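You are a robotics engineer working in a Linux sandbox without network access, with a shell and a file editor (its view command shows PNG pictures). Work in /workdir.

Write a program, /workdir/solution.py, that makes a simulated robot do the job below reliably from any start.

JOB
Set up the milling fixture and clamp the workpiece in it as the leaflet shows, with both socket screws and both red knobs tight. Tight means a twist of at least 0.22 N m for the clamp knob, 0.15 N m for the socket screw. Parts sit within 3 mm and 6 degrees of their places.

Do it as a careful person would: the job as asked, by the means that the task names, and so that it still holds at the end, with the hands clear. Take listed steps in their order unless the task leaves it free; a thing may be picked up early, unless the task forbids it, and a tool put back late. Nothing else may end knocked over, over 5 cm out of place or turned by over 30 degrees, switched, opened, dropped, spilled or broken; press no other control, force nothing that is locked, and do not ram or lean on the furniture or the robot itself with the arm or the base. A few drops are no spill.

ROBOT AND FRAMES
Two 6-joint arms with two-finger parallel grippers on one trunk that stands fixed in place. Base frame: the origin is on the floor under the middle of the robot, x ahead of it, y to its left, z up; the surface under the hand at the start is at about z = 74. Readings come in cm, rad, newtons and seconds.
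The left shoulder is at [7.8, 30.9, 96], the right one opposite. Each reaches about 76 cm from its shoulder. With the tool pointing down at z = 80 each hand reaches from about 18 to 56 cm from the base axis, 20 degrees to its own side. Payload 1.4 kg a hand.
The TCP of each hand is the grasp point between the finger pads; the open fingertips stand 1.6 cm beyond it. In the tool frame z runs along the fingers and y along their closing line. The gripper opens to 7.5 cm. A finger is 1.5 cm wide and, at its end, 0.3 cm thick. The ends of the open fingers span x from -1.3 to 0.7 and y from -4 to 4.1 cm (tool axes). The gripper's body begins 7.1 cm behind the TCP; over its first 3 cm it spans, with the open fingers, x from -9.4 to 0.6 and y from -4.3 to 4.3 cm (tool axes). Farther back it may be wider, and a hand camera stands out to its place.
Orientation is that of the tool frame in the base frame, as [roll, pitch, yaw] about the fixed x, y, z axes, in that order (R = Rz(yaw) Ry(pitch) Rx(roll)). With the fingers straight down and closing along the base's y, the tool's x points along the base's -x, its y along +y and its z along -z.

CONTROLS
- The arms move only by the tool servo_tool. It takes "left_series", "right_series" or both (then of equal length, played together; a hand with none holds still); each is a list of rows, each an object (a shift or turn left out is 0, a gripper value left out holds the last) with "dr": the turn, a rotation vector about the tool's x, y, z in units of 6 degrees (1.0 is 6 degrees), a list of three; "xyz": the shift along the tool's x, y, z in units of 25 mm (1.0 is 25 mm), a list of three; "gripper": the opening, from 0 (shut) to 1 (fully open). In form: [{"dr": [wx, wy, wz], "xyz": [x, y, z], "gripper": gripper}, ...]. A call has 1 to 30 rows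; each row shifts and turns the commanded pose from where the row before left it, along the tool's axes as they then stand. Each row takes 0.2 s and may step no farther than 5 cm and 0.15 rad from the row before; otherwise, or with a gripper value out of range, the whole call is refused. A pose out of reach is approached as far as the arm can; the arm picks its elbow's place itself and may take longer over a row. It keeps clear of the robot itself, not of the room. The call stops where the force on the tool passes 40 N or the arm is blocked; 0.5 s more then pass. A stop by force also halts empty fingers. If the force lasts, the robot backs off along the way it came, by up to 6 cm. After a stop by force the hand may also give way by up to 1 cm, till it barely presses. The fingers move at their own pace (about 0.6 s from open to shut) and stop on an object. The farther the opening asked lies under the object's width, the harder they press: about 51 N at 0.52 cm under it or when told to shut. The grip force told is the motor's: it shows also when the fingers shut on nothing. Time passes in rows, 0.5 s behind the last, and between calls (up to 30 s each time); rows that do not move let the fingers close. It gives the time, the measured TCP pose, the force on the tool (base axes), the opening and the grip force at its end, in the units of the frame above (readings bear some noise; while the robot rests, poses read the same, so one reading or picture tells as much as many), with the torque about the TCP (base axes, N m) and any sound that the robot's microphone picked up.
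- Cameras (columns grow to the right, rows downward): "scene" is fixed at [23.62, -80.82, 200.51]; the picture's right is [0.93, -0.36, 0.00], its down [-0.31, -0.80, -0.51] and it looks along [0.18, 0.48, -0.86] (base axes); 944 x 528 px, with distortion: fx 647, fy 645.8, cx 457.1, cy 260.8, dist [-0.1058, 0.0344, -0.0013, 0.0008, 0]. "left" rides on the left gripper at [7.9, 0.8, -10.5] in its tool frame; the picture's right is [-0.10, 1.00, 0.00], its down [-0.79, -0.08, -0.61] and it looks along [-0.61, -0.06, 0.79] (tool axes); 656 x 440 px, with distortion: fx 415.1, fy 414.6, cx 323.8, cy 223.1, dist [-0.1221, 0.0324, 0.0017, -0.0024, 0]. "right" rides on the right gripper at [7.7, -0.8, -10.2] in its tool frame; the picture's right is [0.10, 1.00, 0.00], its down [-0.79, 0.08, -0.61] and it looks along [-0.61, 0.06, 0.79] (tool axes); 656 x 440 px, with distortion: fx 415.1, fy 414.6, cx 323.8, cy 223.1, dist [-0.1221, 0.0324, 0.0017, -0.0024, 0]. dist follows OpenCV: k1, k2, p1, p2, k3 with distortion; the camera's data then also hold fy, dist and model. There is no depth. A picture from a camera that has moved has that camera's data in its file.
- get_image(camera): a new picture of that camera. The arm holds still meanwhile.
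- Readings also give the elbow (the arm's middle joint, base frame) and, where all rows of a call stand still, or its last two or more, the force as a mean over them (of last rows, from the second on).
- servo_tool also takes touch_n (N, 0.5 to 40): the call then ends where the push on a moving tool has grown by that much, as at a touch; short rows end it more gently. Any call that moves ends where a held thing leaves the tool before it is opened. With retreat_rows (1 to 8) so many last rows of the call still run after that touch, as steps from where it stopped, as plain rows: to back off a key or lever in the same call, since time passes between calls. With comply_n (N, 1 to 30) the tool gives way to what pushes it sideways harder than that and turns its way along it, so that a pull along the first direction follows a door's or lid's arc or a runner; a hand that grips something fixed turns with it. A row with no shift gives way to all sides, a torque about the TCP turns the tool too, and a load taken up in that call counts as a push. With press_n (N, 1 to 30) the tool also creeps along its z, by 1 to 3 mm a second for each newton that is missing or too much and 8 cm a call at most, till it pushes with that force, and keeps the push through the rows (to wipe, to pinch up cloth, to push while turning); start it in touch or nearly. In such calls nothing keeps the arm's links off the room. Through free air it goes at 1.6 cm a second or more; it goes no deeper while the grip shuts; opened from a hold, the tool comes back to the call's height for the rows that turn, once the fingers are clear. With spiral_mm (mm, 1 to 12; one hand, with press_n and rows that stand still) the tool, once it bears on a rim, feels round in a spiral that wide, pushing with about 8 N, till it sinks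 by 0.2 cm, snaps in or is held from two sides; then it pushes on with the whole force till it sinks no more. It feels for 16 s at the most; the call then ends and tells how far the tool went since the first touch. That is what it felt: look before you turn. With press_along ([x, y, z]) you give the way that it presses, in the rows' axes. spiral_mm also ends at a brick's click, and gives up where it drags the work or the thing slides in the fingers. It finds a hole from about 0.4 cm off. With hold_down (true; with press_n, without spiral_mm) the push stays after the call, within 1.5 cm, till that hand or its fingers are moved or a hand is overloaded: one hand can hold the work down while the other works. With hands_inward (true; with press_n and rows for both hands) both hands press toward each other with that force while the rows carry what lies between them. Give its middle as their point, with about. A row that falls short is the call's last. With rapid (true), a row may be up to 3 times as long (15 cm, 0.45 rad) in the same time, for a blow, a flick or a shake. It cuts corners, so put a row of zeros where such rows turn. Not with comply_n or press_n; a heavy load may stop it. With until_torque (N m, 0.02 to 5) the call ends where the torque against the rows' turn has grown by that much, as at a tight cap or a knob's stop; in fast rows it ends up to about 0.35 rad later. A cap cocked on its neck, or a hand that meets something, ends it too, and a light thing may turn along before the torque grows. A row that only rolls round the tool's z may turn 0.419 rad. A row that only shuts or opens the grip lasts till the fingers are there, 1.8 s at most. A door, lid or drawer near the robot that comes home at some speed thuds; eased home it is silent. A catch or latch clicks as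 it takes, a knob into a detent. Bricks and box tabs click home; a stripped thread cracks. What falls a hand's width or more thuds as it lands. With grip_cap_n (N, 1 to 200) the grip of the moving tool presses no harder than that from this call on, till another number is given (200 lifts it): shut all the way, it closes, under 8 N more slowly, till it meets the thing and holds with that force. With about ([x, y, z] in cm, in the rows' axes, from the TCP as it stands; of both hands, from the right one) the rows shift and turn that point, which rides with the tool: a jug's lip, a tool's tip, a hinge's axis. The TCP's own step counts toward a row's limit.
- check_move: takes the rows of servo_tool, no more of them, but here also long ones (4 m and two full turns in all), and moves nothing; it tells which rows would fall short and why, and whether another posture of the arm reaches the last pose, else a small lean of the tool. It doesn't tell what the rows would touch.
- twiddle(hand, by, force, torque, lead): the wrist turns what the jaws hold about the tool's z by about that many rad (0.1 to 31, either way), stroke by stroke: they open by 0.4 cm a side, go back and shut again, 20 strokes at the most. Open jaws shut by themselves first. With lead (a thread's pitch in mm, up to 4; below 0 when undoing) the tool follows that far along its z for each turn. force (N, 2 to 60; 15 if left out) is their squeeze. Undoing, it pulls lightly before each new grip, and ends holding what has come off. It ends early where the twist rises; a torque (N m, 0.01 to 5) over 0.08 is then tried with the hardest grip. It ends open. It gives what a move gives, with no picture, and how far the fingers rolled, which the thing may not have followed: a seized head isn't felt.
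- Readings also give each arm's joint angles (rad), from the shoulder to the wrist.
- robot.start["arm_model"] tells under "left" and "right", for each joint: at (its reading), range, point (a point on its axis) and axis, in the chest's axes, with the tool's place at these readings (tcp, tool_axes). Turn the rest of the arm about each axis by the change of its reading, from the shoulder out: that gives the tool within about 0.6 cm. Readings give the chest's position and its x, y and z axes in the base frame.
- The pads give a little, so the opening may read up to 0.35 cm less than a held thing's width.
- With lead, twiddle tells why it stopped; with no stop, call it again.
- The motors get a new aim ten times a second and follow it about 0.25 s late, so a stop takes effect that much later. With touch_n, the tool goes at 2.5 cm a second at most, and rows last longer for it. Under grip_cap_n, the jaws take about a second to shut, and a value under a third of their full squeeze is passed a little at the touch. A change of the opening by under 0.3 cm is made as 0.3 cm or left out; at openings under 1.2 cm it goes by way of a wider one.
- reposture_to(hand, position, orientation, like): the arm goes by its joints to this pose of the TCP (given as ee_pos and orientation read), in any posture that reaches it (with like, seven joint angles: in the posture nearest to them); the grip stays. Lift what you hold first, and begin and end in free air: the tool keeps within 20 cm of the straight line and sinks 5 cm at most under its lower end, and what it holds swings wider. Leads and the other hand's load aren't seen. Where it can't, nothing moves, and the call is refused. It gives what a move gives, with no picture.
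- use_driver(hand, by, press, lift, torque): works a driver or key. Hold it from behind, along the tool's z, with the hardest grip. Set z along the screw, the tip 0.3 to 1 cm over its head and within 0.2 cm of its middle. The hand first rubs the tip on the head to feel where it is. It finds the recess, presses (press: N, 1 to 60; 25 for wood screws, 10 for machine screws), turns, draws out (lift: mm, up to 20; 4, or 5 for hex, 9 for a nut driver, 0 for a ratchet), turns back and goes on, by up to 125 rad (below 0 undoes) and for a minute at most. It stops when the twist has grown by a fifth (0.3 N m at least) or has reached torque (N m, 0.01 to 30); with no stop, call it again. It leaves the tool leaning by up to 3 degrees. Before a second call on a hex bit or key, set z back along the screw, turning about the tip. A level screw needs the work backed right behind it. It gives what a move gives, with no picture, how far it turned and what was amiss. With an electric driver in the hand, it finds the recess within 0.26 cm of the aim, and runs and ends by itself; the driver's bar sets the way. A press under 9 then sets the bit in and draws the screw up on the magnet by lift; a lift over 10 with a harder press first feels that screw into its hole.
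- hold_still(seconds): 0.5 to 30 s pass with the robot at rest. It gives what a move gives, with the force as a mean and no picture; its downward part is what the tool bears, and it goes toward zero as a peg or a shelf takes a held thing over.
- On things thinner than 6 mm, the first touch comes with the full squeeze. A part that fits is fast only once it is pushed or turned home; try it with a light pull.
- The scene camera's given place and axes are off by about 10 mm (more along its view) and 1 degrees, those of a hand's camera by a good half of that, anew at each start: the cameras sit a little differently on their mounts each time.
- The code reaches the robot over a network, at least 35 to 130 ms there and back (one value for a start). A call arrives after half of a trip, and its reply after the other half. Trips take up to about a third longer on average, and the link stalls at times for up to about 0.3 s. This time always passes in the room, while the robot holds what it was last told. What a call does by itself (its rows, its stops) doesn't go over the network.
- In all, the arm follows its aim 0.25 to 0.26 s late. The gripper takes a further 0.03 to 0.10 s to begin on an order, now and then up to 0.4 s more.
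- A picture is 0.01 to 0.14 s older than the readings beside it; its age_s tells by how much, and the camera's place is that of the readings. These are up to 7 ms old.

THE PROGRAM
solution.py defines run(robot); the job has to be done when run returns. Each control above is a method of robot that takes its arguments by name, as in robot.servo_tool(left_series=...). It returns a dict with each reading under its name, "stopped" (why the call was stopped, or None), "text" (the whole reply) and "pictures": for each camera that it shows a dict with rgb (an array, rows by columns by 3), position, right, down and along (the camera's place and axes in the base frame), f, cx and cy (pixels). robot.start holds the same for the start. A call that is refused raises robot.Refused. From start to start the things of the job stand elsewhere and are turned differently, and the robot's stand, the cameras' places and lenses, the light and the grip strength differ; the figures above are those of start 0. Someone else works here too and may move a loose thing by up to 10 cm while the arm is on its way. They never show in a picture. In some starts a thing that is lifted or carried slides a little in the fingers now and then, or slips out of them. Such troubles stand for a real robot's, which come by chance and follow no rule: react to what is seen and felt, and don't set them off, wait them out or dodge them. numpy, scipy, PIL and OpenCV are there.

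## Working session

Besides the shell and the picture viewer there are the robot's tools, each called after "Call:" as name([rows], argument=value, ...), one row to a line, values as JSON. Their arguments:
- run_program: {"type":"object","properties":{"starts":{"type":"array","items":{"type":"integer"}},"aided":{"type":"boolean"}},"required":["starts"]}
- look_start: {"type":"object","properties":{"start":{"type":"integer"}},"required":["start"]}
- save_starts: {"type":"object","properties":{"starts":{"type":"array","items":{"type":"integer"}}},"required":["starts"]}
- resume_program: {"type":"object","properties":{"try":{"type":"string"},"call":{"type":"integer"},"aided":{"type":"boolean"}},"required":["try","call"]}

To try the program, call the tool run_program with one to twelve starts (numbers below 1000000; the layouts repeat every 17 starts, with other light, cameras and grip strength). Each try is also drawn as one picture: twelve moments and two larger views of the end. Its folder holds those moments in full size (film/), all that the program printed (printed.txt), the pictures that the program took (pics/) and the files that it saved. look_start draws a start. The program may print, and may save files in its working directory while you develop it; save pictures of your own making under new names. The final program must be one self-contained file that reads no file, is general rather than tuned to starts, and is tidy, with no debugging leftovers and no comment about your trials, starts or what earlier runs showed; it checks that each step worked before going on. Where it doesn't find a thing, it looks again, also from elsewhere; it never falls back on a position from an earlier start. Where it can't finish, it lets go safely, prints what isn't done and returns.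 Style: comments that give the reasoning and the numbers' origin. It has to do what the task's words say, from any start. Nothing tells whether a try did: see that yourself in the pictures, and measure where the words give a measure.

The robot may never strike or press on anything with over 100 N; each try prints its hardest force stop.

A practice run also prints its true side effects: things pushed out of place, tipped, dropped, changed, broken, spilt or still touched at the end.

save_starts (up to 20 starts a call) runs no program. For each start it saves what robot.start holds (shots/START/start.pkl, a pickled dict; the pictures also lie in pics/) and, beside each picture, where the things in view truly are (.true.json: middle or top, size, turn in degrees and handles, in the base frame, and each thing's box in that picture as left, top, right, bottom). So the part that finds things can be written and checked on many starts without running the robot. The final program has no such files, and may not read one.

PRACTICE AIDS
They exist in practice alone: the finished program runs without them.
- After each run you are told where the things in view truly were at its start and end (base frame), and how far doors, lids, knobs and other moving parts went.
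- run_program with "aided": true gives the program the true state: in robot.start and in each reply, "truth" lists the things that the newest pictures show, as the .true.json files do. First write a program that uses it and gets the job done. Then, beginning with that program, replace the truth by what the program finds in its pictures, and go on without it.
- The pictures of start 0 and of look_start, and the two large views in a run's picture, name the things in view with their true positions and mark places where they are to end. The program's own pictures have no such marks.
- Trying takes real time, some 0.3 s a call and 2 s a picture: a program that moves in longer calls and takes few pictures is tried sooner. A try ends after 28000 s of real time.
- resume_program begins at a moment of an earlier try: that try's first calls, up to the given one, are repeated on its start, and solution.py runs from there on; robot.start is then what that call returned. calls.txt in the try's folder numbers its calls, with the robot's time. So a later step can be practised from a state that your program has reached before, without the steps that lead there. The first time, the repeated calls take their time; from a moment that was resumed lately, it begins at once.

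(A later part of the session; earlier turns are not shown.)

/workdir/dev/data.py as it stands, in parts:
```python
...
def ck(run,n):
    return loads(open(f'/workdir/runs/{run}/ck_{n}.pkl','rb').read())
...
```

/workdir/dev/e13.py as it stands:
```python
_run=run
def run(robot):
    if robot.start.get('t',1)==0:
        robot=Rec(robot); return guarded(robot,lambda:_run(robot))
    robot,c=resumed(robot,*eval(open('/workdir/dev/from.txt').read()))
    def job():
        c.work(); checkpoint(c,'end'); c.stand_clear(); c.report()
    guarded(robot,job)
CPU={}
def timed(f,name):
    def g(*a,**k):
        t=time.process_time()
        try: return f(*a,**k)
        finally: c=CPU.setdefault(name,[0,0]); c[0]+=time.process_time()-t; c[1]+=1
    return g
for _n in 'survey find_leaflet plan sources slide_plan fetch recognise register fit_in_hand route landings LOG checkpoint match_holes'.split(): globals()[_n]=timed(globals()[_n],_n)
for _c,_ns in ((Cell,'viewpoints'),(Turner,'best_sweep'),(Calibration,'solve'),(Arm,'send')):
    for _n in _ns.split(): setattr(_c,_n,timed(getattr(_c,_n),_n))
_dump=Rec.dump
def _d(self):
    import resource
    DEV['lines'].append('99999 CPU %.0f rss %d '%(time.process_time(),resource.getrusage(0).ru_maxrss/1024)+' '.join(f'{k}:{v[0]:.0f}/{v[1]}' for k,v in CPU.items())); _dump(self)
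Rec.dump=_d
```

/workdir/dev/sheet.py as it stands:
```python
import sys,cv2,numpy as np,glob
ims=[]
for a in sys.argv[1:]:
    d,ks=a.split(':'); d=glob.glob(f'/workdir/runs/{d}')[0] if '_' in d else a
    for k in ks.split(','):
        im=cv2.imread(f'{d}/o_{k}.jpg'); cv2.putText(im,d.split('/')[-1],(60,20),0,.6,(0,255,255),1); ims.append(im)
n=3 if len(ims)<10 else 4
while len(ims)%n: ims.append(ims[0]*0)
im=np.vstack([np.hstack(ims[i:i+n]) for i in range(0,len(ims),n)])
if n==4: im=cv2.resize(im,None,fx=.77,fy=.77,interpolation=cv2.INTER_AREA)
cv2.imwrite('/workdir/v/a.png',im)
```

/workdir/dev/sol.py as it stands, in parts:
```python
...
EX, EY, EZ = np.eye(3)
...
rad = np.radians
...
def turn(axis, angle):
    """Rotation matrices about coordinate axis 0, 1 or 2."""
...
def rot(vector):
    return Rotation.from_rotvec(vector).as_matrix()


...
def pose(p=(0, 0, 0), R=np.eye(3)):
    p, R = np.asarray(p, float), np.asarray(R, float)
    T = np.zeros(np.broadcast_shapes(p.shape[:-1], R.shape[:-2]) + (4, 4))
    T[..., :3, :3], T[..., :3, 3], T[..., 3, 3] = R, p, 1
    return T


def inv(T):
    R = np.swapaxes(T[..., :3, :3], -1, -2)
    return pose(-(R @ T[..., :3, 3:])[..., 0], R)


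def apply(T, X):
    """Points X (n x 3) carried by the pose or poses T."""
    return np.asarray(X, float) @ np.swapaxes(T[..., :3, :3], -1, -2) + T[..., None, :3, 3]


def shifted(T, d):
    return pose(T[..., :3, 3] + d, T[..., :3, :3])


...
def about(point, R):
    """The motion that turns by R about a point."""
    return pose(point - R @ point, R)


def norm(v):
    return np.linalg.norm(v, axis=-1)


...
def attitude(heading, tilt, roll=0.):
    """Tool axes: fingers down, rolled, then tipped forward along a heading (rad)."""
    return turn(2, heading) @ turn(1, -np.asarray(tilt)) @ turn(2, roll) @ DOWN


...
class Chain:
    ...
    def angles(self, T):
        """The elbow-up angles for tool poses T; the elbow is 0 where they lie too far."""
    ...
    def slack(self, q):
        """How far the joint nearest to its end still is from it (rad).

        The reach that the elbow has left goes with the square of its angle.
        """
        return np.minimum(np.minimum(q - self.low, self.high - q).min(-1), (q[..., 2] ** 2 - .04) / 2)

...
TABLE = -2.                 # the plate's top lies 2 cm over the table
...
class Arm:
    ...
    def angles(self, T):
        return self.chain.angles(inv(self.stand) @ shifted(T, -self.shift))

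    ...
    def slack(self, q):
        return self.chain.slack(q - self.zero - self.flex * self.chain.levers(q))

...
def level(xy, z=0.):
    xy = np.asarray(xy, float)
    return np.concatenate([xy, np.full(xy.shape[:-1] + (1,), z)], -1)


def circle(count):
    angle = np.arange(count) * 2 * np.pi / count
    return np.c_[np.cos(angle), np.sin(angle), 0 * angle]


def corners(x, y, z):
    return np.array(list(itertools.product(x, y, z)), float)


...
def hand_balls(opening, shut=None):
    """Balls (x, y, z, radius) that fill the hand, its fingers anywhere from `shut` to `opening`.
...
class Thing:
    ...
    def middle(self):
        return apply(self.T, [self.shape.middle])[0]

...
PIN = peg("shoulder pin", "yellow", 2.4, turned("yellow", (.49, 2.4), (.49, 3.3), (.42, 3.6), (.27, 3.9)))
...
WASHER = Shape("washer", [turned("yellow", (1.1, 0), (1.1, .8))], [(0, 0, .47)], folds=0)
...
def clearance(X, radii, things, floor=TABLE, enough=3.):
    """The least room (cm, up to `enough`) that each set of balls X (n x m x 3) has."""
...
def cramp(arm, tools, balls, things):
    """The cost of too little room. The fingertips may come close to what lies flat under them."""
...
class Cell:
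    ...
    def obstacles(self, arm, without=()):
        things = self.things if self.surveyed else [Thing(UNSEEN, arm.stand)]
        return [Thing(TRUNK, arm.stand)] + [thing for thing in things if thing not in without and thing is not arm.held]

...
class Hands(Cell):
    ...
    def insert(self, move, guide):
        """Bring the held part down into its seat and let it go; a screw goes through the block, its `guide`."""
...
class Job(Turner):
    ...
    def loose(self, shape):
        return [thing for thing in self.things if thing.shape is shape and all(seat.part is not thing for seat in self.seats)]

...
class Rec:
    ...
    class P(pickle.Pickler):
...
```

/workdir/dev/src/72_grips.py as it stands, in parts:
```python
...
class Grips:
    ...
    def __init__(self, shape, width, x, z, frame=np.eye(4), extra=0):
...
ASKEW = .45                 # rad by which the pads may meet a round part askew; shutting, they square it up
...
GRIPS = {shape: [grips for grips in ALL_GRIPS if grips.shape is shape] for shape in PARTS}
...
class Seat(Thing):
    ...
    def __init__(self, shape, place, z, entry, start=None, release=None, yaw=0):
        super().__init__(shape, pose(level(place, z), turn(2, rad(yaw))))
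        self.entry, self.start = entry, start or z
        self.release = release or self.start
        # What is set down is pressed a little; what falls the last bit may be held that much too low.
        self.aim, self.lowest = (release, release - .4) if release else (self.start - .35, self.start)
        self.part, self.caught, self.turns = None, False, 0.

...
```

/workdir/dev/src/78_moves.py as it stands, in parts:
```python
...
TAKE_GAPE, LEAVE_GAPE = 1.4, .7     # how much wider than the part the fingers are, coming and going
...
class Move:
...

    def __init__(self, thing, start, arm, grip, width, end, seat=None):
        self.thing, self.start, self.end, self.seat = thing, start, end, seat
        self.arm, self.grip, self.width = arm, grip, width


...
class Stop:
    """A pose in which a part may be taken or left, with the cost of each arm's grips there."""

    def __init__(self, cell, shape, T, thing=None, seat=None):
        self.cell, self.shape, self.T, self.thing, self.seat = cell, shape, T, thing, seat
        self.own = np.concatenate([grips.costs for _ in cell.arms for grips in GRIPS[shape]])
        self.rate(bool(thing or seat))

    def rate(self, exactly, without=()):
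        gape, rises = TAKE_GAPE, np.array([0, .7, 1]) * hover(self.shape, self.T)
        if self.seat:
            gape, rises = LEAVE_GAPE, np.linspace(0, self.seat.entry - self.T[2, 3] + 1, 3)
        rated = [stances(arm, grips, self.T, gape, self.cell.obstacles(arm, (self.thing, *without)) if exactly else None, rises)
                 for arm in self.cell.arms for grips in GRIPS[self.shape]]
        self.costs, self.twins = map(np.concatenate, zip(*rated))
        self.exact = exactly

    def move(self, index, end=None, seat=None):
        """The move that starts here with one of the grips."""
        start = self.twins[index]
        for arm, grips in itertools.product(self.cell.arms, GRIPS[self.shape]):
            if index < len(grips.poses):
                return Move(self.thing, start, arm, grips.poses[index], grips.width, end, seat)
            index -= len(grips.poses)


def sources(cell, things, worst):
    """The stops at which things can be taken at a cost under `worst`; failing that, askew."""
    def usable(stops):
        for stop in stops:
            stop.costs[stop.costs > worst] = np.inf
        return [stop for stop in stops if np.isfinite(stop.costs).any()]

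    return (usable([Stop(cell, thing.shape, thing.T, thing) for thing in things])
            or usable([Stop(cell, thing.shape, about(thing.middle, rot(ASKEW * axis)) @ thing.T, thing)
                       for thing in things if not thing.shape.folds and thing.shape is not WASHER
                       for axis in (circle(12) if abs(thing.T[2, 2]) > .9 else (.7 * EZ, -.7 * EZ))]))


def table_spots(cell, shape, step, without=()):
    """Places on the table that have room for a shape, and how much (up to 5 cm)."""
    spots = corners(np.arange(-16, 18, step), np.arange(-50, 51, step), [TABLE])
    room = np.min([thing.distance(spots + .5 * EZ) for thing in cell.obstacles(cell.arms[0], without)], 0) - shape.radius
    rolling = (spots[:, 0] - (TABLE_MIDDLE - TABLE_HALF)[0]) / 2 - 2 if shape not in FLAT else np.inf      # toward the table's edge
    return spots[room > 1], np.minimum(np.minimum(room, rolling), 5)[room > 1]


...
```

```bash
cd /workdir; cat dev/src/72_grips.py; grep -n "^PIN\|^BUTTON\|^POST\|^BALL\|^SCREW\|^KNOB\|^WASHER" -A2 dev/src/40_shapes.py; grep -n "def hand_balls" -B3 -A28 dev/src/70_plan.py
```

```text
# --------------------------------------------------------------------------- ways to hold a part

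class Grips:
    """Ways to pinch a shape across one width: tool poses in the shape's frame, and their costs.

    The pads close along the y axis of `frame` and touch the shape within the ranges `x` and
    `z` there. The wider the touch is spread, the better the grip resists twisting.
    """

    def __init__(self, shape, width, x, z, frame=np.eye(4), extra=0):
        self.shape, self.width = shape, width
        touch = corners(np.linspace(*x, int((x[1] - x[0]) / .2) + 1), [0], np.linspace(*z, 13))
        anchors = corners(np.linspace(*x, int((x[1] - x[0]) / 1.6) // 2 * 2 + 3)[1:-1], [0], [max(np.mean(z), z[1] - .8)])
        steepest = 180 if len(shape.rests) > 1 and shape.folds in (0, 6) else 66
        R = turn(1, rad(np.arange(-steepest, min(steepest + 1, 180), 6.))) @ DOWN
        if shape.folds == 1 or width == shape.height:       # no twin has the camera on the other side
            R = np.concatenate([R, turn(2, np.pi) @ R])
        # The anchor lies on the finger's last 1.3 cm.
        spots = corners((-.5, -.25, 0, .25, .5) if x[1] - x[0] < 1 else (-.4, 0, .4), [0], (1.45, 1.3, 1.1, .9, .6, .3))
        poses = (pose(anchors[:, None, None], R[:, None]) @ pose(-spots)).reshape(-1, 4, 4)
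        on = apply(inv(poses), touch)
        inside = np.min([1.6 - on[..., 2], on[..., 2] + 1, FINGER_EDGE - on[..., 0], (on[..., 0] - on[..., 2] + 2.3) * .7], 0)
        weight = np.clip(inside / .3, 0, 1) + 1e-6
        middle = weight @ touch / weight.sum(1)[:, None]
        spread = np.sqrt((weight * norm(touch - middle[:, None]) ** 2).sum(1) / weight.sum(1))
        hanging = abs(middle[:, 0])
        cost = extra + (.5 + (.03 + shape.grams / 1500) * hanging) / (spread + .05) + 1 - np.minimum(weight.sum(1) / 12, 1)
        good = (spread > .09) & (weight.sum(1) > 3)
        self.poses, self.costs = frame @ poses[good], cost[good]


ASKEW = .45                 # rad by which the pads may meet a round part askew; shutting, they square it up
ACROSS = turn(2, np.pi / 2)
ALL_GRIPS = [*(Grips(shape, 1.6, (0, 0), (1.2, 2.4)) for shape in (BUTTON, PIN, BALL)),
             Grips(POST, 1.6, (0, 0), (1.2, 4.2)), Grips(PIN, 1, (0, 0), (2.4, 3.4), extra=2),
             Grips(SCREW, 1.3, (0, 0), (2.2, 3)), Grips(WASHER, 2.2, (0, 0), (0, .8)),
             Grips(KNOB, 3.2, (-.8, .8), (1.2, 2.2)), Grips(STRAP, 2.4, (-4.1, 3.1), (0, 1.2)),
             Grips(BLOCK, 2.4, (-3, 3), (0, 1.6)), Grips(BLOCK, 6, (-1.2, 1.2), (0, 1.6), pose(R=ACROSS)),
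             Grips(WORKPIECE, 5.6, (-5.6, 5.6), (0, 1.8)),
             # What lies across the arm's way can be taken by its two ends.
             *(Grips(shape, shape.height, (-.2, .2), (-.25, .25), pose(shape.middle, shape.rests[1].T @ ACROSS), extra=1)
               for shape in (SCREW, BUTTON, PIN, POST, BALL))]
GRIPS = {shape: [grips for grips in ALL_GRIPS if grips.shape is shape] for shape in PARTS}


def twins(shape, T):
    """The poses that look like T. For a round thing that lies, the two with its y axis level."""
    if shape.folds or abs(T[2, 2]) > .9:
        count = shape.folds or 24
        return T @ pose(R=turn(2, np.arange(count) * 2 * np.pi / count))
    return T @ pose(R=turn(2, np.arctan2(T[2, 1], T[2, 0]) + np.array([0, np.pi])))


def cramp(arm, tools, balls, things):
    """The cost of too little room. The fingertips may come close to what lies flat under them."""
    X, radii = arm_balls(arm, arm.angles(tools), balls)
    tips = np.r_[balls[:, 2] > .9, np.zeros(len(radii) - len(balls), bool)]
    body = clearance(X[:, ~tips], radii[~tips], things, TABLE, 1.)
    under = clearance(X[:, tips], radii[tips], things, TABLE, .4)
    beside = clearance(X[:, tips] + .3 * EZ, radii[tips], things, TABLE, .7)
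    room = np.minimum(body + .15, beside + .3)
    return np.where((np.minimum(body, under) > .04) & (beside > .12), 1.5 * (1 / np.maximum(room, .1) - 1) + .05 / np.maximum(under, .04), np.inf)


def stances(arm, grips, T, gape, things, rises):
    """For each grip, the least cost of holding the part at T, and the twin of T that has it.

    The hand must have room there and `rises` over it, with the fingers up to `gape` wider
    than the part. The cost is infinite where it hasn't, and grows near limits and obstacles.
    Without `things` only the table counts, which is much quicker.
    """
    copies = twins(grips.shape, T)
    tools = copies[:, None] @ grips.poses
    balls = hand_balls(min(grips.width + gape, FULL_OPENING), grips.width)
    upward = tools[:1 if abs(T[2, 2]) > .999 else None, :, 2]
    low = (upward[..., :3] @ balls[:, :3].T - balls[:, 3]).min(-1) + upward[..., 3] - TABLE
    cost = np.full(tools.shape[:2], np.inf)
    twin, grip = np.nonzero((abs(tools[..., 2, 1]) < ASKEW + .01) & (low > .04))
    slack = np.min([arm.slack(arm.angles(shifted(tools[twin, grip], rise * EZ))) for rise in rises], 0)
    cost[twin, grip] = np.where(slack > .04, .12 / np.maximum(slack, .04), np.inf)
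    for failed in arm.failures:
        cost += 1.5 * (norm((tools - failed)[..., :3, :].reshape(*cost.shape, 12) * np.tile([1, 1, 1, .1], 3)) < .45)
    # From less than 28 degrees above, the camera tells distances poorly.
    cost += (np.maximum(.47 - tools[..., 2, :3] @ unit(arm.eye[:3, 3] - 1.3 * EZ), 0) / .2) ** 2
    if things is None:
        cost += .05 / np.clip(low, .04, .4)
        return cost.min(0), copies[cost.argmin(0)]
    # Clearance takes the longest to work out: each grip's twins are tried best first, till one has room.
    best, chosen, every = np.full(cost.shape[1], np.inf), np.zeros(cost.shape[1], int), np.arange(cost.shape[1])
    for twin in cost.argsort(0):
        grip = np.nonzero(cost[twin, every] < best - .5)[0]
        if len(grip):
            twin = twin[grip]
            total = cost[twin, grip] + np.max([cramp(arm, shifted(tools[twin, grip], rise * EZ), balls, things)
                                               for rise in rises], 0)
            better = total < best[grip]
            best[grip[better]], chosen[grip[better]] = total[better], twin[better]
    return best, copies[chosen]


class Seat(Thing):
    """A part's place. Coming down, the part meets its guide at the height `entry` and is let go
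    at `release`. A threaded one then rests at `start`, and is screwed down from there."""

    def __init__(self, shape, place, z, entry, start=None, release=None, yaw=0):
        super().__init__(shape, pose(level(place, z), turn(2, rad(yaw))))
        self.entry, self.start = entry, start or z
        self.release = release or self.start
        # What is set down is pressed a little; what falls the last bit may be held that much too low.
        self.aim, self.lowest = (release, release - .4) if release else (self.start - .35, self.start)
        self.part, self.caught, self.turns = None, False, 0.

    def at(self, z):
        return shifted(self.T, EZ * (z - self.T[2, 3]))


def leaflet_steps():
    """The places, in the leaflet's order.

    The collars stand 1.2 cm high and carry the workpiece (1.8 cm), on which the straps
    (1.2 cm) and then the washers (0.8 cm) lie.
    """
    pegs = lambda shape, holes: [Seat(shape, hole, -1.2, 0) for hole in holes]
    return [[Seat(BLOCK, TAPPED_HOLES.mean(0), 0, 0, yaw=90)],
            [Seat(SCREW, hole, -.6, 1.6, start=-.1, release=.3) for hole in TAPPED_HOLES],
            pegs(PIN, PIN_HOLES) + pegs(BUTTON, BUTTON_HOLES),
            pegs(BALL, BALL_HOLES) + pegs(POST, POST_HOLES),
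            [Seat(WORKPIECE, (0, 0), 1.2, 2.7, yaw=90)],
            [Seat(STRAP, stud, 3, STUD_TOP, yaw=-90 * np.sign(stud[1])) for stud in STUDS],
            [Seat(WASHER, stud, 4.2, STUD_TOP, release=4.7) for stud in STUDS],
            [Seat(KNOB, stud, 5, STUD_TOP, start=5.72) for stud in STUDS]]


4:POST_HOLES = np.array([[0, 10.8], [0, -10.8]])          # blue rings
5:PIN_HOLES = np.array([[1.5, 3.8], [-1.5, -3.8]])        # yellow rings
6:BUTTON_HOLES = np.array([[-1.5, 3.8], [1.5, -3.8]])     # black rings
7:BALL_HOLES = np.array([[6.6, -5.8]])                    # white ring
8-TAPPED_HOLES = np.array([[6.6, 6.4], [6.6, 2.8]])
9-STUDS = np.array([[0, 7.8], [0, -7.8]])
--
197:BUTTON = peg("rest button", "black", 2.4)
198:POST = peg("heel post", "blue", 4.2)
199:PIN = peg("shoulder pin", "yellow", 2.4, turned("yellow", (.49, 2.4), (.49, 3.3), (.42, 3.6), (.27, 3.9)))
200:BALL = peg("tooling ball", "steel", 2.4, turned("steel", (.3, 2.4), (.3, 3.1)),
201-           turned("steel", *[(.6 * np.sin(a), 3.6 - .6 * np.cos(a)) for a in np.linspace(.4, 2.95, 7)]))
202:SCREW = Shape("socket screw", [turned("black", (.27, 0), (.39, .12), (.39, 2.2)), turned("black", (.65, 2.2), (.65, 3))],
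203-              folds=0, rests=[(0, 81), (0, 180)])
204:WASHER = Shape("washer", [turned("yellow", (1.1, 0), (1.1, .8))], [(0, 0, .47)], folds=0)
205-LOBES = circle(48) * (1.65 + .15 * np.cos(np.arange(48) * np.pi / 4))[:, None]
206:KNOB = Shape("clamp knob", [turned("steel", (.9, 0), (.9, 1.1)),
207-                            Piece("red", np.vstack([size * LOBES + z * EZ for size, z in
208-                                                    ((.92, 1.1), (1, 1.23), (1, 2.2), (.9, 2.4))]), True)],
--
211:KNOB.edges = KNOB.edges[(np.cos(6 * np.arctan2(*KNOB.edges[:, 1::-1].T)) > -.1) | (norm(KNOB.edges[:, :2]) < 1)]
212-BLOCK = Shape("setting block", [box("yellow", 6, 2.4, 1.6)], [(-1.8, 0, .5), (1.8, 0, .5)], folds=2, rests=[(90, 0)])
213-WORKPIECE = Shape("workpiece", [box("steel", 11.2, 5.6, 1.8)], [(0, 0, 1.5), (3.8, -1.5, .55), (-3.8, 1.5, .55)],
```

```bash
cd /workdir; ls runs/039_start48 runs/039_start48/film | head -30; python3 dev/sheet.py 039_start48:25,26,27,31
```

```text
runs/039_start48:
calls.txt
ck_133.pkl
ck_1554.pkl
ck_164.pkl
ck_203.pkl
ck_270.pkl
ck_571.pkl
ck_847.pkl
ck_884.pkl
dev.txt
film
film.png
log.pkl
o_1.jpg
o_10.jpg
o_11.jpg
o_12.jpg
o_13.jpg
o_14.jpg
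o_15.jpg
o_16.jpg
o_17.jpg
o_18.jpg
o_19.jpg
o_2.jpg
o_20.jpg
o_21.jpg
o_22.jpg
o_23.jpg
```

View /workdir/v/a.png

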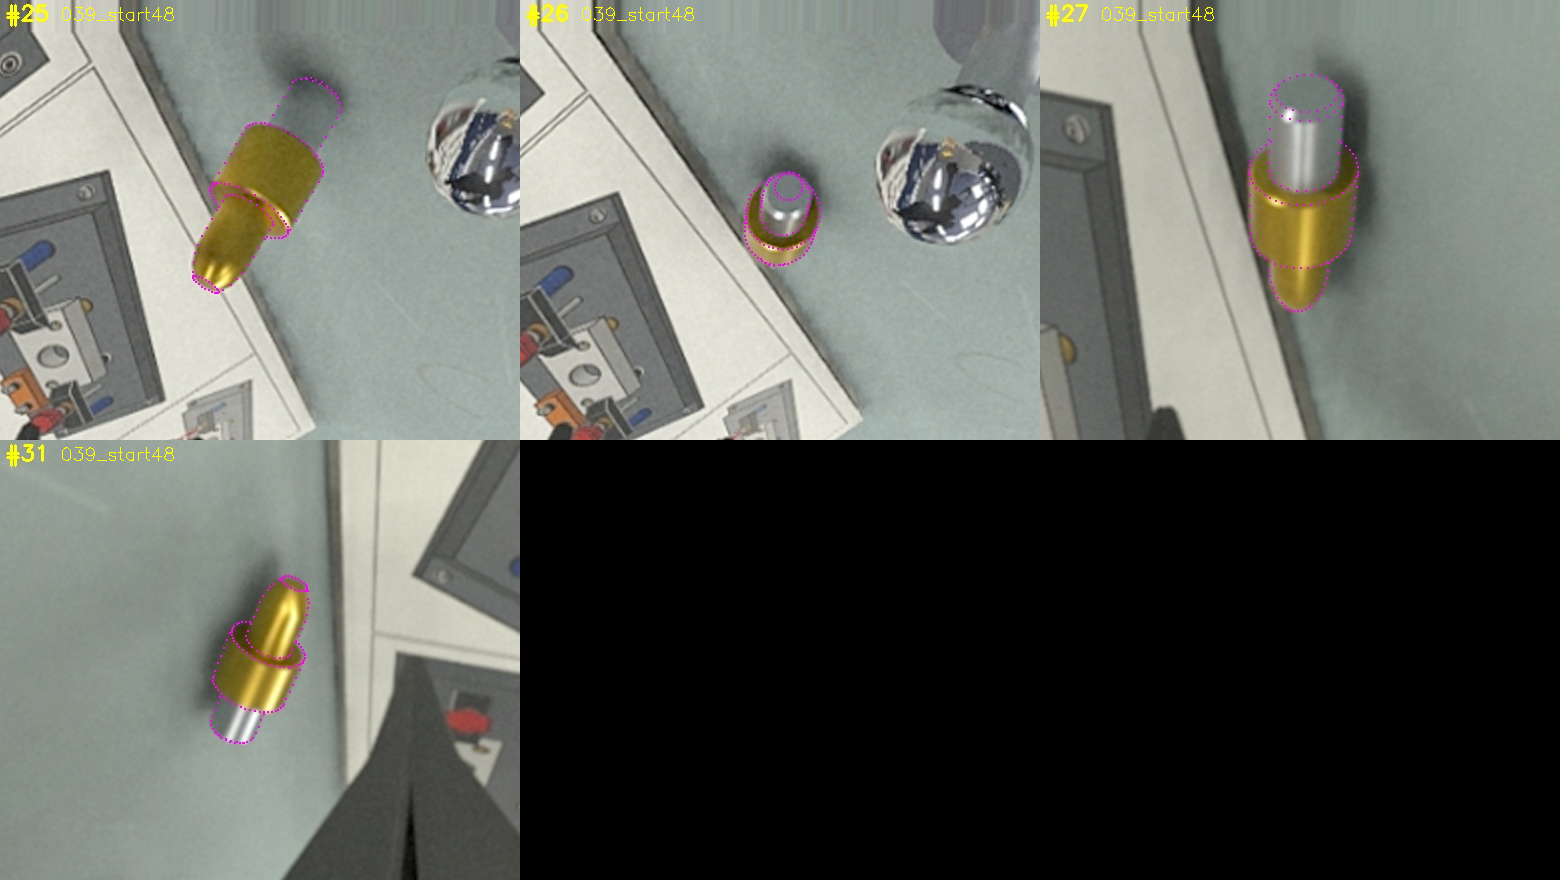

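```bash
cd /workdir; cat dev/src/70_plan.py; sed -n 1,99p dev/src/10_chain.py
```

```text
# --------------------------------------------------------------------------- keeping clear

def arm_balls(arm, q, hand):
    """Middles and radii of balls that fill the hand and the arm, for joint angles q (n x 6)."""
    joints = apply(arm.stand, arm.chain.joints(q))
    share = np.array([0, .25, .5, .75, 1])[:, None]
    forearm = joints[:, 1:2] * (1 - share) + joints[:, 2:3] * share
    return (np.concatenate([apply(arm.tool(q), hand[:, :3]), forearm], 1),
            np.r_[hand[:, 3], [5.] * len(share)])


def clearance(X, radii, things, floor=TABLE, enough=3.):
    """The least room (cm, up to `enough`) that each set of balls X (n x m x 3) has."""
    room = np.minimum((X[..., 2] - radii).min(1) - floor, enough)
    reach = radii + enough
    low, high = (X - reach[:, None]).min((0, 1)), (X + reach[:, None]).max((0, 1))
    under = X[..., 2] - reach
    for thing in things:
        points = apply(thing.T, thing.shape.points)
        a, b = points.min(0), points.max(0)
        if (a < high).all() and (b > low).all():
            i, j = np.nonzero((under < b[2]) & (abs(X[..., 0] - (a[0] + b[0]) / 2) < reach + (b[0] - a[0]) / 2)
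                              & (abs(X[..., 1] - (a[1] + b[1]) / 2) < reach + (b[1] - a[1]) / 2))
            np.minimum.at(room, i, thing.distance(X[i, j]) - radii[j])
    return room


def route(arm, start, goal, room_at, margin=1.5):
    """Joint angles from start to goal: up, across no higher than need be, and down; or None.

    `room_at(q)` gives the clearance. Near the two ends the way may be as tight as they are.
    """
    span = max(abs(goal - start).max() / .1, norm(arm.tool(goal)[:3, 3] - arm.tool(start)[:3, 3]) / 1.5)
    share = np.linspace(0, 1, int(span) + 2)
    level_way = start + share[:, None] * (goal - start)
    ends = room_at(level_way[[0, -1]]) - .1
    needed = np.minimum(margin, np.minimum(ends[0] + .4 * share * span, ends[1] + .4 * (1 - share) * span))
    rises = np.r_[np.arange(-9, 12, 1.5), 12:31:3]
    grid = arm.chain.raised(level_way[:, None], rises)
    free = room_at(grid.reshape(-1, 6)).reshape(grid.shape[:2]) >= needed[:, None]
    free &= (arm.slack(grid) > .03) | (rises >= 0)
    # The cheapest chain of free cells; within a column it may climb while the cells are free.
    cost, came = np.where(rises == 0, 0, np.inf), []
    for column in free:
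        stretch = np.where(column, np.cumsum(~column), np.nan)
        total = np.where(stretch[:, None] == stretch, cost + .3 * abs(rises[:, None] - rises), np.inf)
        cost = total.min(1) + .5 * rises
        came.append(total.argmin(1))
    chain = [list(rises).index(0)]
    if np.isinf(cost[chain[0]]):
        return None
    for before in came[::-1]:
        chain.insert(0, before[chain[0]])
    height = arm.tool(level_way)[:, 2, 3]
    z = height + np.maximum(rises[chain[:-1]], rises[chain[1:]])
    z = np.minimum(np.maximum.accumulate(z), np.maximum.accumulate(z[::-1])[::-1])     # no dips
    way = arm.chain.raised(level_way, z - height)
    up, down = (arm.chain.raised(level_way[k], np.linspace(0, z[k] - height[k], int((z[k] - height[k]) / 1.5) + 2))
                for k in (0, -1))
    if ((room_at(way) < needed - .3).any() or arm.slack(way).min() < min(arm.slack(level_way).min(), .02) - .005
            or any(room_at(leg).min() < min(end, margin) - .15 for leg, end in zip((up, down), ends))):
        return None
    return np.vstack([up[1:], thinned(way), down[::-1][1:]])


def thinned(path, tolerance=.006):
    """The path without the points that lie about on the way between their neighbours."""
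    if len(path) < 3:
        return path[1:]
    off = abs(path - np.linspace(path[0], path[-1], len(path))).max(1)
    worst = off.argmax()
    if off[worst] < tolerance:
        return path[-1:]
    return np.vstack([thinned(path[:worst + 1], tolerance), thinned(path[worst:], tolerance)])


# --------------------------------------------------------------------------- arm geometry

class Chain:
    """Closed-form kinematics of one arm, with lengths taken from robot.start["arm_model"].

    The angles used here are the same for both arms: heading, three pitches in the arm's
    plane, a swing out of that plane and the roll. The last two axes meet in one point.
    """

    def __init__(self, model, chest):
        real = [i for i, a in enumerate(model["axis"]) if norm(np.array(a)) > .5]
        point = np.array(model["point"])[real] + chest
        axis = unit(np.array(model["axis"])[real])
        tool = pose(model["tcp"] + chest, rot(rotvec(np.array(model["tool_axes"]).T)))
        self.base = np.r_[point[0, :2], point[1, 2]]
        wrist = point[4] + axis[4] * ((point[5] - point[4]) @ axis[4])
        self.lengths = norm(np.diff([self.base, *point[1:4], wrist], axis=0))
        self.wrist = apply(inv(tool), [wrist])[0]
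        now = self.angles(tool)
        sign = np.sign((self.axes(now)[1] * axis).sum(1))
        ends = now[:, None] + sign[:, None] * (np.array(model["range"])[real]
                                               - np.array(model["at"])[real, None])
        self.low, self.high = ends.min(1), ends.max(1)
        self.low[2] = .2        # the elbow stays bent: stretched, a pose no longer fixes its angle

    def joints(self, q):
        """Shoulder, elbow, wrist-pitch and wrist points for the angles q (... x 6)."""
        lean = np.cumsum(q[..., 1:4], -1)
        zero = np.zeros(q.shape[:-1] + (1,))
        out = self.lengths[0] + np.concatenate([zero, np.cumsum(self.lengths[1:] * np.sin(lean), -1)], -1)
        up = np.concatenate([zero, np.cumsum(self.lengths[1:] * np.cos(lean), -1)], -1)
        return self.base + np.stack([out * np.cos(q[..., :1]), out * np.sin(q[..., :1]), up], -1)

    def tool(self, q):
        R = (turn(2, q[..., 0]) @ turn(1, q[..., 1:4].sum(-1) - np.pi)
             @ turn(0, q[..., 4]) @ turn(2, q[..., 5]) @ DOWN)
        return pose(self.joints(q)[..., 3, :] - R @ self.wrist, R)

    def angles(self, T):
        """The elbow-up angles for tool poses T; the elbow is 0 where they lie too far."""
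        offset, upper, fore, last = self.lengths
        w = apply(T, [self.wrist])[..., 0, :] - self.base
        heading = np.arctan2(w[..., 1], w[..., 0])
        M = turn(2, -heading) @ T[..., :3, :3] @ DOWN
        pitch = np.arctan2(M[..., 0, 2], M[..., 2, 2])
        out = norm(w[..., :2]) - offset + last * np.sin(pitch)
        up = w[..., 2] + last * np.cos(pitch)
        elbow = np.arccos(np.clip((out ** 2 + up ** 2 - upper ** 2 - fore ** 2) / (2 * upper * fore), -1, 1))
        shoulder = np.arctan2(out, up) - np.arctan2(fore * np.sin(elbow), upper + fore * np.cos(elbow))
        return np.stack([heading, shoulder, elbow, pitch + np.pi - shoulder - elbow,
                         np.arcsin(np.clip(-M[..., 1, 2], -1, 1)),
                         np.arctan2(M[..., 1, 0], M[..., 1, 1])], -1)

    def raised(self, q, rise):
        """The angles with the hand `rise` cm higher; drawn in or tipped where they must be."""
        _, upper, fore, _ = self.lengths
        out = upper * np.sin(q[..., 1]) + fore * np.sin(q[..., 1] + q[..., 2])
        up = upper * np.cos(q[..., 1]) + fore * np.cos(q[..., 1] + q[..., 2]) + rise
        bend = np.clip((out ** 2 + up ** 2 - upper ** 2 - fore ** 2) / (2 * upper * fore), -.9, 1)
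        elbow = np.maximum(np.arccos(bend), np.minimum(q[..., 2], .3))
        along, across = upper + fore * np.cos(elbow), fore * np.sin(elbow)
        shoulder = np.arccos(np.clip(up / np.hypot(along, across), -1, 1)) - np.arctan2(across, along)
        pitch = np.clip(q[..., 1:4].sum(-1) - shoulder - elbow, np.minimum(q[..., 3], self.low[3] + .1),
                        np.maximum(q[..., 3], self.high[3] - .1))
        q = np.array(np.broadcast_to(q, elbow.shape + (6,)))
        q[..., 1:4] = np.stack([shoulder, elbow, pitch], -1)
        return q

    def slack(self, q):
        """How far the joint nearest to its end still is from it (rad).

        The reach that the elbow has left goes with the square of its angle.
        """
        return np.minimum(np.minimum(q - self.low, self.high - q).min(-1), (q[..., 2] ** 2 - .04) / 2)

    def axes(self, q):
        """A point on each joint's axis, and its direction."""
        P = self.joints(q)
        plane = turn(2, q[0]) @ turn(1, q[1:4].sum() - np.pi)
        return (np.array([self.base, P[0], P[1], P[2], P[3], P[3]]),
                np.array([EZ, plane[:, 1], plane[:, 1], plane[:, 1], plane[:, 0],
                          (plane @ turn(0, q[4]))[:, 2]]))

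    def jacobian(self, q, point):
        """Speed of a point of the hand (cm) and its turning, for each joint's speed."""
        at, along = self.axes(q)
        return np.vstack([np.cross(along, point - at).T, along.T])

    def levers(self, q):
        """How far the arm's weight hangs out beyond each pitch joint (m); it loads the gears."""
        lean = np.cumsum(q[..., 1:4], -1)
        reach = self.lengths[1:] * np.sin(lean) / 100
        hand = reach[..., 2] * (1 + 1.3 * np.cos(q[..., 4]))
        zero = 0 * hand
        return np.stack([zero, 1.4 * reach[..., 0] + reach[..., 1] + .6 * hand,
                         reach[..., 1] + .6 * hand, .6 * hand,
                         .06 * np.sin(q[..., 4]) * np.cos(lean[..., 2]), zero], -1)
```

```bash
cd /workdir; cat > dev/t38.py <<'E'
from data import *
c=ck('039_start48',884)
t=c.loose(PIN)[0]; P=t.middle.copy(); print(P, [(x.shape.name,x.middle.round(1)) for x in c.things if norm(x.middle-P)<22 and x is not t])
for arm in c.arms:
    out=P-apply(arm.stand,[arm.chain.base])[0]; print(arm.side,norm(out[:2]))
    G=corners(np.arctan2(out[1],out[0])+rad(np.arange(-24,25,6)),rad(np.arange(44,76,2)),rad(np.arange(-180,180,5)))
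    R=attitude(*G.T)
    for h in (1.8,2.3,3.,3.3):
      for depth in (.9,1.3):
        best={}
        for x in (-.5,0,.5):
            T=pose(level(P[:2],TABLE+h)-R@np.array([x,0,depth]),R)
            q=arm.angles(T); sl=arm.slack(q); inc=np.degrees(np.arcsin(abs(R[:,2,1])))
            ok=np.nonzero(sl>0.0)[0]
            cr=cramp(arm,T[ok],hand_balls(2.6,1.),c.obstacles(arm,[t]))
            for k,v in zip(ok,cr):
                if np.isfinite(v):
                    b=int(inc[k]//10)
                    if b not in best or sl[k]>best[b][0]: best[b]=(sl[k],np.degrees(G[k,1]),np.degrees(G[k,2]),v)
        print(' h',h,'d',depth,' | '.join('%d0: s%.2f l%.0f r%.0f c%.1f'%(b,*best[b]) for b in sorted(best)[:4]))
E
python3 dev/t38.py; grep -n "def hand_balls" -B12 -A25 dev/src/*.py | cut -d- -f3- | head -70
```

```text
[20.48  6.94 -0.05] [('plate', array([ 2.,  0., -1.])), ('stud', array([0. , 7.8, 3. ])), ('leaflet', array([35. , 11.3, 11.5])), ('setting block', array([6.6, 4.7, 0.8])), ('shoulder pin', array([1.5, 3.8, 0.8])), ('socket screw', array([6.6, 6.4, 0.9])), ('socket screw', array([6.6, 2.8, 0.9])), ('workpiece', array([ 7.2, 23.2, -1.1])), ('tooling ball', array([15.5,  1.2,  0.1]))]
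right 72.4429352853823
 h 1.8 d 0.9 30: s0.08 l60 r45 c3.5 | 40: s0.17 l64 r55 c4.7 | 50: s0.18 l64 r60 c3.5
 h 1.8 d 1.3 20: s0.02 l58 r35 c3.3 | 30: s0.14 l62 r45 c2.9 | 40: s0.22 l66 r55 c4.5 | 50: s0.19 l64 r60 c2.6
 h 2.3 d 0.9 20: s0.03 l60 r35 c2.1 | 30: s0.12 l62 r45 c2.9 | 40: s0.20 l66 r55 c1.8 | 50: s0.22 l68 r60 c4.4
 h 2.3 d 1.3 20: s0.07 l60 r35 c4.0 | 30: s0.18 l64 r45 c3.2 | 40: s0.25 l68 r55 c3.7 | 50: s0.24 l68 r60 c5.1
 h 3.0 d 0.9 20: s0.06 l62 r30 c3.3 | 30: s0.16 l64 r45 c5.5 | 40: s0.23 l68 r55 c0.7 | 50: s0.27 l70 r60 c4.7
 h 3.0 d 1.3 20: s0.09 l62 r30 c1.6 | 30: s0.19 l64 r45 c2.4 | 40: s0.26 l68 r55 c1.4 | 50: s0.29 l72 r60 c5.7
 h 3.3 d 0.9 20: s0.07 l60 r35 c3.1 | 30: s0.17 l66 r40 c5.0 | 40: s0.24 l68 r55 c0.3 | 50: s0.29 l72 r60 c6.4
 h 3.3 d 1.3 10: s0.01 l62 r20 c2.3 | 20: s0.13 l64 r30 c4.1 | 30: s0.20 l66 r40 c6.2 | 40: s0.28 l70 r50 c4.3
left 73.02448651876897
 h 1.8 d 0.9 30: s0.02 l60 r-45 c1.7 | 40: s0.12 l64 r-55 c2.4 | 50: s0.15 l60 r90 c4.8 | 60: s0.17 l64 r90 c5.0
 h 1.8 d 1.3 30: s0.06 l62 r-45 c2.9 | 40: s0.15 l66 r-55 c3.8 | 50: s0.19 l68 r-60 c5.0 | 60: s0.18 l62 r90 c4.4
 h 2.3 d 0.9 20: s0.00 l60 r-35 c4.5 | 30: s0.06 l62 r-45 c1.7 | 40: s0.15 l66 r-55 c2.6 | 50: s0.18 l70 r-60 c5.0
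 h 2.3 d 1.3 20: s0.03 l60 r-35 c1.2 | 30: s0.10 l64 r-45 c3.2 | 40: s0.18 l68 r-55 c3.7 | 50: s0.21 l68 r-60 c2.8
 h 3.0 d 0.9 20: s0.03 l62 r-30 c6.1 | 30: s0.09 l64 r-45 c1.1 | 40: s0.18 l68 r-55 c1.6 | 50: s0.23 l72 r-60 c3.5
 h 3.0 d 1.3 10: s0.01 l60 r-20 c4.7 | 20: s0.06 l62 r-30 c1.6 | 30: s0.12 l64 r-45 c1.5 | 40: s0.21 l68 r-55 c2.0
 h 3.3 d 0.9 10: s0.01 l62 r-20 c5.5 | 20: s0.04 l62 r-30 c4.9 | 30: s0.12 l66 r-40 c5.0 | 40: s0.18 l68 r-55 c0.7
 h 3.3 d 1.3 00: s0.01 l62 r-10 c4.7 | 10: s0.04 l62 r-20 c2.3 | 20: s0.10 l64 r-30 c4.1 | 30: s0.15 l66 r-40 c2.4
                 for z, back, thick in FINGER]
        clouds += [np.vstack(pair) for pair in zip(rings, rings[1:])]
    return clouds


def lowest_corner(R, opening):
    """The fingertips' lowest corner, from the TCP, for tool axes R (... x 3 x 3)."""
    z, back, thick = FINGER[0]
    ends = corners((back, FINGER_EDGE), np.array([-1, 1]) * (opening / 2 + thick), [z]) @ np.swapaxes(R, -1, -2)
    return np.take_along_axis(ends, ends[..., 2:].argmin(-2, keepdims=True), -2)[..., 0, :]


dev/src/40_shapes.py:55:def hand_balls(opening, shut=None):
    """Balls (x, y, z, radius) that fill the hand, its fingers anywhere from `shut` to `opening`.

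    Those far from the fingertips are 0.6 cm too large: small turns move them more.
    """
    balls = []
    inner = opening if shut is None else shut
    for z in (1.45, 1, .5, 0, -.6, -1.3, -2.1, -3, -4, -5.2, -6.4):
        back, thick = (np.interp(-z, -FINGER[:, 0], FINGER[:, k]) for k in (1, 2))
        r = thick / 2
        for x in np.linspace(back + r, FINGER_EDGE - r, int((FINGER_EDGE - back) / (.45 + 1.2 * r)) + 2):
            for y in np.linspace(inner, opening, int((opening - inner) / (1.2 + 2 * r) + .9) + 1) / 2 + r:
                balls += [[x, y, z, r], [x, -y, z, r]]
    balls += [[*p, 2.1] for p in corners(np.linspace(-7.9, -.8, 4), np.linspace(-4, 4, 5), [-8.6])]
    balls += [[-4.4, 0, z, 4.6] for z in (-13, -16.6)]                      # motor and wrist
    balls += [[*(p @ turn(1, rad(37.6)) + [8.6, 0, -11.4]), 1] for p in corners((-.8, .8), (-1.4, 0, 1.4), (-.8, .8))]   # camera
    balls += [[x, 0, -12.5, 2] for x in (1.5, 4, 6.5)]                      # its stalk
    return np.array(balls)


class Piece:
    """A convex piece of a thing, with its faces' planes and points along its edges."""

    def __init__(self, colour, points, turned=False):
        self.colour, self.points, self.turned = colour, np.asarray(points, float), turned
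        low, high = self.points.min(0), self.points.max(0)
```

```bash
cd /workdir; cp -r dev/src /tmp/src_039; python3 - <<'E'
import sys; sys.path.insert(0,'dev'); from ed import *
sub('72_grips.py',
"""        steepest = 180 if len""","""        self.anchor = anchors.mean(0)
        steepest = 180 if len""",
"ASKEW = .45                 # rad","ASKEW = .62                 # rad",
"    if shape.folds or abs(T[2, 2]) > .9:\n        count","    if shape.folds or abs(T[2, 2]) > .7:\n        count")
sub('78_moves.py',
"""    def __init__(self, thing, start, arm, grip, width, end, seat=None):
        self.thing, self.start, self.end, self.seat = thing, start, end, seat
        self.arm, self.grip, self.width = arm, grip, width
""","""    def __init__(self, thing, start, arm, grip, width, end, seat=None, gape=TAKE_GAPE):
        self.thing, self.start, self.end, self.seat = thing, start, end, seat
        self.arm, self.grip, self.width, self.gape = arm, grip, width, gape
""",
"""    def __init__(self, cell, shape, T, thing=None, seat=None):
        self.cell, self.shape, self.T, self.thing, self.seat = cell, shape, T, thing, seat
""","""    def __init__(self, cell, shape, T, thing=None, seat=None, gape=TAKE_GAPE):
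        self.cell, self.shape, self.T, self.thing, self.seat, self.gape = cell, shape, T, thing, seat, gape
""",
"        gape, rises = TAKE_GAPE, np.array","        gape, rises = self.gape, np.array",
"grips.width, end, seat)\n","grips.width, end, seat, self.gape)\n")
cut('78_moves.py','def sources(','def table_spots','''def askew(cell, thing):
    """Stops in the poses into which shutting fingers would square a round part up."""
    shape = thing.shape
    if abs(thing.T[2, 2]) < .9:
        return [Stop(cell, shape, about(thing.middle, turn(2, angle)) @ thing.T, thing) for angle in (-.3, .3)]
    # A hand that is rolled can lean farther. Its fingers then come down slanting, so they need more room.
    collar = GRIPS[shape][0]
    stops = [Stop(cell, shape, about(apply(thing.T, [collar.anchor])[0], rot(ASKEW * axis)) @ thing.T, thing, gape=2.4) for axis in circle(18)]
    for stop in stops:
        for index in np.nonzero(np.isfinite(stop.costs))[0]:
            move = stop.move(index)
            balls = hand_balls(move.width + move.gape)
            X = apply(shifted(move.start @ move.grip, np.outer(np.arange(0, 4, .5), EZ)), balls[:, :3])
            room = clearance(X, balls[:, 3], [thing], -np.inf).min()
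            stop.costs[index] += .3 / room if room > .1 and move.width == collar.width else np.inf
    return stops


def sources(cell, things, worst):
    """The stops at which things can be taken at a cost under `worst`; failing that, askew."""
    def usable(stops):
        for stop in stops:
            stop.costs[stop.costs > worst] = np.inf
        return [stop for stop in stops if np.isfinite(stop.costs).any()]

    return (usable([Stop(cell, thing.shape, thing.T, thing) for thing in things])
            or usable([stop for thing in things if not thing.shape.folds and thing.shape is not WASHER for stop in askew(cell, thing)]))


''')
E
dev/build.sh dev/rec.py dev/e13.py; cat > dev/t39.py <<'E'
from data import *
import time
c=ck('039_start48',884)
t=c.loose(PIN)[0]; t0=time.time()
st=sources(c,[t],np.inf); print(time.time()-t0)
for s in st:
    tot=s.costs+s.own; k=tot.argmin(); m=s.move(k); T=m.start@m.grip
    print(np.isfinite(tot).sum(),m.arm.side,'%.1f own %.1f lean %.0f inc %.0f slack %.2f'%(tot[k],s.own[k],np.degrees(np.arccos(-T[2,2])),np.degrees(np.arcsin(T[2,1])),m.arm.slack(m.arm.angles(T))),apply(inv(m.grip),[[0,0,1.8]]))
E
python3 dev/t39.py
```

```text
12.5208101272583
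7 right 10.0 own 2.4 lean 59 inc -33 slack 0.06 [[0.5  0.   1.45]]
5 right 9.4 own 2.4 lean 57 inc -36 slack 0.05 [[0.25 0.   1.45]]
```

```bash
cd /workdir; cat > dev/t38.py <<'E'
from data import *
c=ck('039_start48',884)
t=c.loose(PIN)[0]; P=t.middle.copy()
arm=c.arms[0]
out=P-apply(arm.stand,[arm.chain.base])[0]
G=corners(np.arctan2(out[1],out[0])+rad(np.arange(-24,25,6)),rad(np.arange(50,72,2)),rad(np.r_[-60:-20:3,21:61:3]))
R=attitude(*G.T); inc=np.degrees(np.arcsin(abs(R[:,2,1])))
for h in (1.8,2.2,2.9):
  for depth in (.9,1.1):
    for op in (3,3.5,4):
        best={}; balls=hand_balls(op)
        for x in (-.3,0,.3):
            T=pose(level(P[:2],TABLE+h)-R@np.array([x,0,depth]),R)
            sl=arm.slack(arm.angles(T)); ok=np.nonzero(sl>0.04)[0]
            if not len(ok): continue
            cr=cramp(arm,T[ok],balls,c.obstacles(arm,[t]))
            for k,v in zip(ok,cr):
                if np.isfinite(v):
                    room=clearance(apply(shifted(T[k],np.outer(np.arange(0,4,.5),EZ)),balls[:,:3]),balls[:,3],[t],-np.inf).min()
                    b=int(inc[k]//5); tot=v+.12/sl[k]+.3/max(room,.01)
                    if b not in best or tot<best[b][0]: best[b]=(tot,sl[k],np.degrees(G[k,1]),v,room)
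        print('h',h,'d',depth,'o',op,' | '.join('%d: s%.2f l%.0f c%.1f r%.2f'%(5*b,*best[b][1:]) for b in sorted(best)[:4]))
E
python3 dev/t38.py
```

```text
h 1.8 d 0.9 o 3 35: s0.07 l60 c1.7 r-0.16 | 40: s0.08 l60 c0.9 r-0.15 | 45: s0.13 l62 c1.7 r-0.15
h 1.8 d 0.9 o 3.5 35: s0.07 l60 c2.4 r0.08
h 1.8 d 0.9 o 4 
h 1.8 d 1.1 o 3 30: s0.05 l58 c1.0 r0.05 | 35: s0.08 l60 c6.4 r0.02 | 40: s0.10 l60 c0.5 r-0.09 | 45: s0.15 l62 c1.0 r-0.22
h 1.8 d 1.1 o 3.5 30: s0.04 l58 c0.6 r0.17 | 35: s0.09 l60 c1.3 r0.13 | 40: s0.10 l60 c1.3 r0.12
h 1.8 d 1.1 o 4 30: s0.04 l58 c1.3 r0.42 | 35: s0.08 l60 c3.2 r0.41
h 2.2 d 0.9 o 3 30: s0.06 l60 c2.1 r0.19 | 35: s0.07 l60 c0.8 r0.13 | 40: s0.13 l62 c0.2 r-0.08 | 45: s0.14 l62 c0.2 r-0.22
h 2.2 d 0.9 o 3.5 30: s0.06 l60 c2.1 r0.39 | 35: s0.08 l60 c0.3 r0.25 | 40: s0.09 l60 c0.2 r0.18 | 45: s0.14 l62 c0.5 r0.02
h 2.2 d 0.9 o 4 30: s0.06 l60 c2.1 r0.60 | 35: s0.08 l60 c0.4 r0.45 | 40: s0.12 l62 c0.9 r0.35 | 45: s0.14 l62 c1.3 r0.19
h 2.2 d 1.1 o 3 30: s0.06 l60 c1.3 r0.19 | 35: s0.08 l60 c0.7 r0.13 | 40: s0.10 l60 c0.1 r0.04 | 45: s0.16 l62 c0.1 r-0.15
h 2.2 d 1.1 o 3.5 30: s0.04 l58 c0.1 r0.39 | 35: s0.09 l60 c0.1 r0.31 | 40: s0.10 l60 c0.1 r0.24 | 45: s0.15 l62 c0.3 r0.09
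h 2.2 d 1.1 o 4 30: s0.04 l58 c0.1 r0.59 | 35: s0.09 l60 c0.2 r0.50 | 40: s0.14 l62 c0.6 r0.41 | 45: s0.15 l62 c0.8 r0.26
h 2.9 d 0.9 o 3 25: s0.05 l60 c3.7 r0.30 | 30: s0.06 l60 c0.3 r0.19 | 35: s0.11 l62 c0.3 r0.12 | 40: s0.17 l64 c0.1 r-0.30
h 2.9 d 0.9 o 3.5 25: s0.05 l60 c3.7 r0.52 | 30: s0.06 l60 c0.3 r0.39 | 35: s0.12 l62 c0.1 r0.24 | 40: s0.13 l62 c0.1 r0.17
h 2.9 d 0.9 o 4 25: s0.05 l60 c3.7 r0.73 | 30: s0.06 l60 c0.3 r0.60 | 35: s0.12 l62 c0.1 r0.43 | 40: s0.13 l62 c0.1 r0.35
h 2.9 d 1.1 o 3 25: s0.05 l60 c0.4 r0.33 | 30: s0.11 l62 c0.6 r0.21 | 35: s0.12 l62 c0.2 r0.15 | 40: s0.11 l60 c0.1 r0.05
h 2.9 d 1.1 o 3.5 25: s0.05 l60 c0.4 r0.54 | 30: s0.11 l62 c0.6 r0.42 | 35: s0.12 l62 c0.2 r0.35 | 40: s0.18 l64 c0.1 r0.20
h 2.9 d 1.1 o 4 25: s0.05 l60 c0.4 r0.76 | 30: s0.11 l62 c0.6 r0.62 | 35: s0.13 l62 c0.1 r0.48 | 40: s0.18 l64 c0.1 r0.39
```

```bash
cd /workdir; python3 - <<'E'
import sys; sys.path.insert(0,'dev'); from ed import *
sub('72_grips.py',"ASKEW = .62                 # rad","ASKEW = .7                  # rad")
sub('78_moves.py',"[collar.anchor])[0]","[collar.anchor + .4 * EZ])[0]")
E
dev/build.sh dev/rec.py dev/e13.py; python3 dev/t39.py
```

```text
13.075454235076904
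8 right 8.3 own 2.4 lean 59 inc -37 slack 0.09 [[0.5  0.   1.45]]
7 right 8.2 own 2.4 lean 59 inc -40 slack 0.09 [[0.5  0.   1.45]]
12 right 8.4 own 2.4 lean 58 inc -40 slack 0.06 [[0.5  0.   1.45]]
7 left 12.0 own 2.5 lean 61 inc 37 slack 0.04 [[0.25 0.   1.45]]
2 left 10.7 own 2.0 lean 60 inc 36 slack 0.04 [[0.25 0.   1.45]]
```

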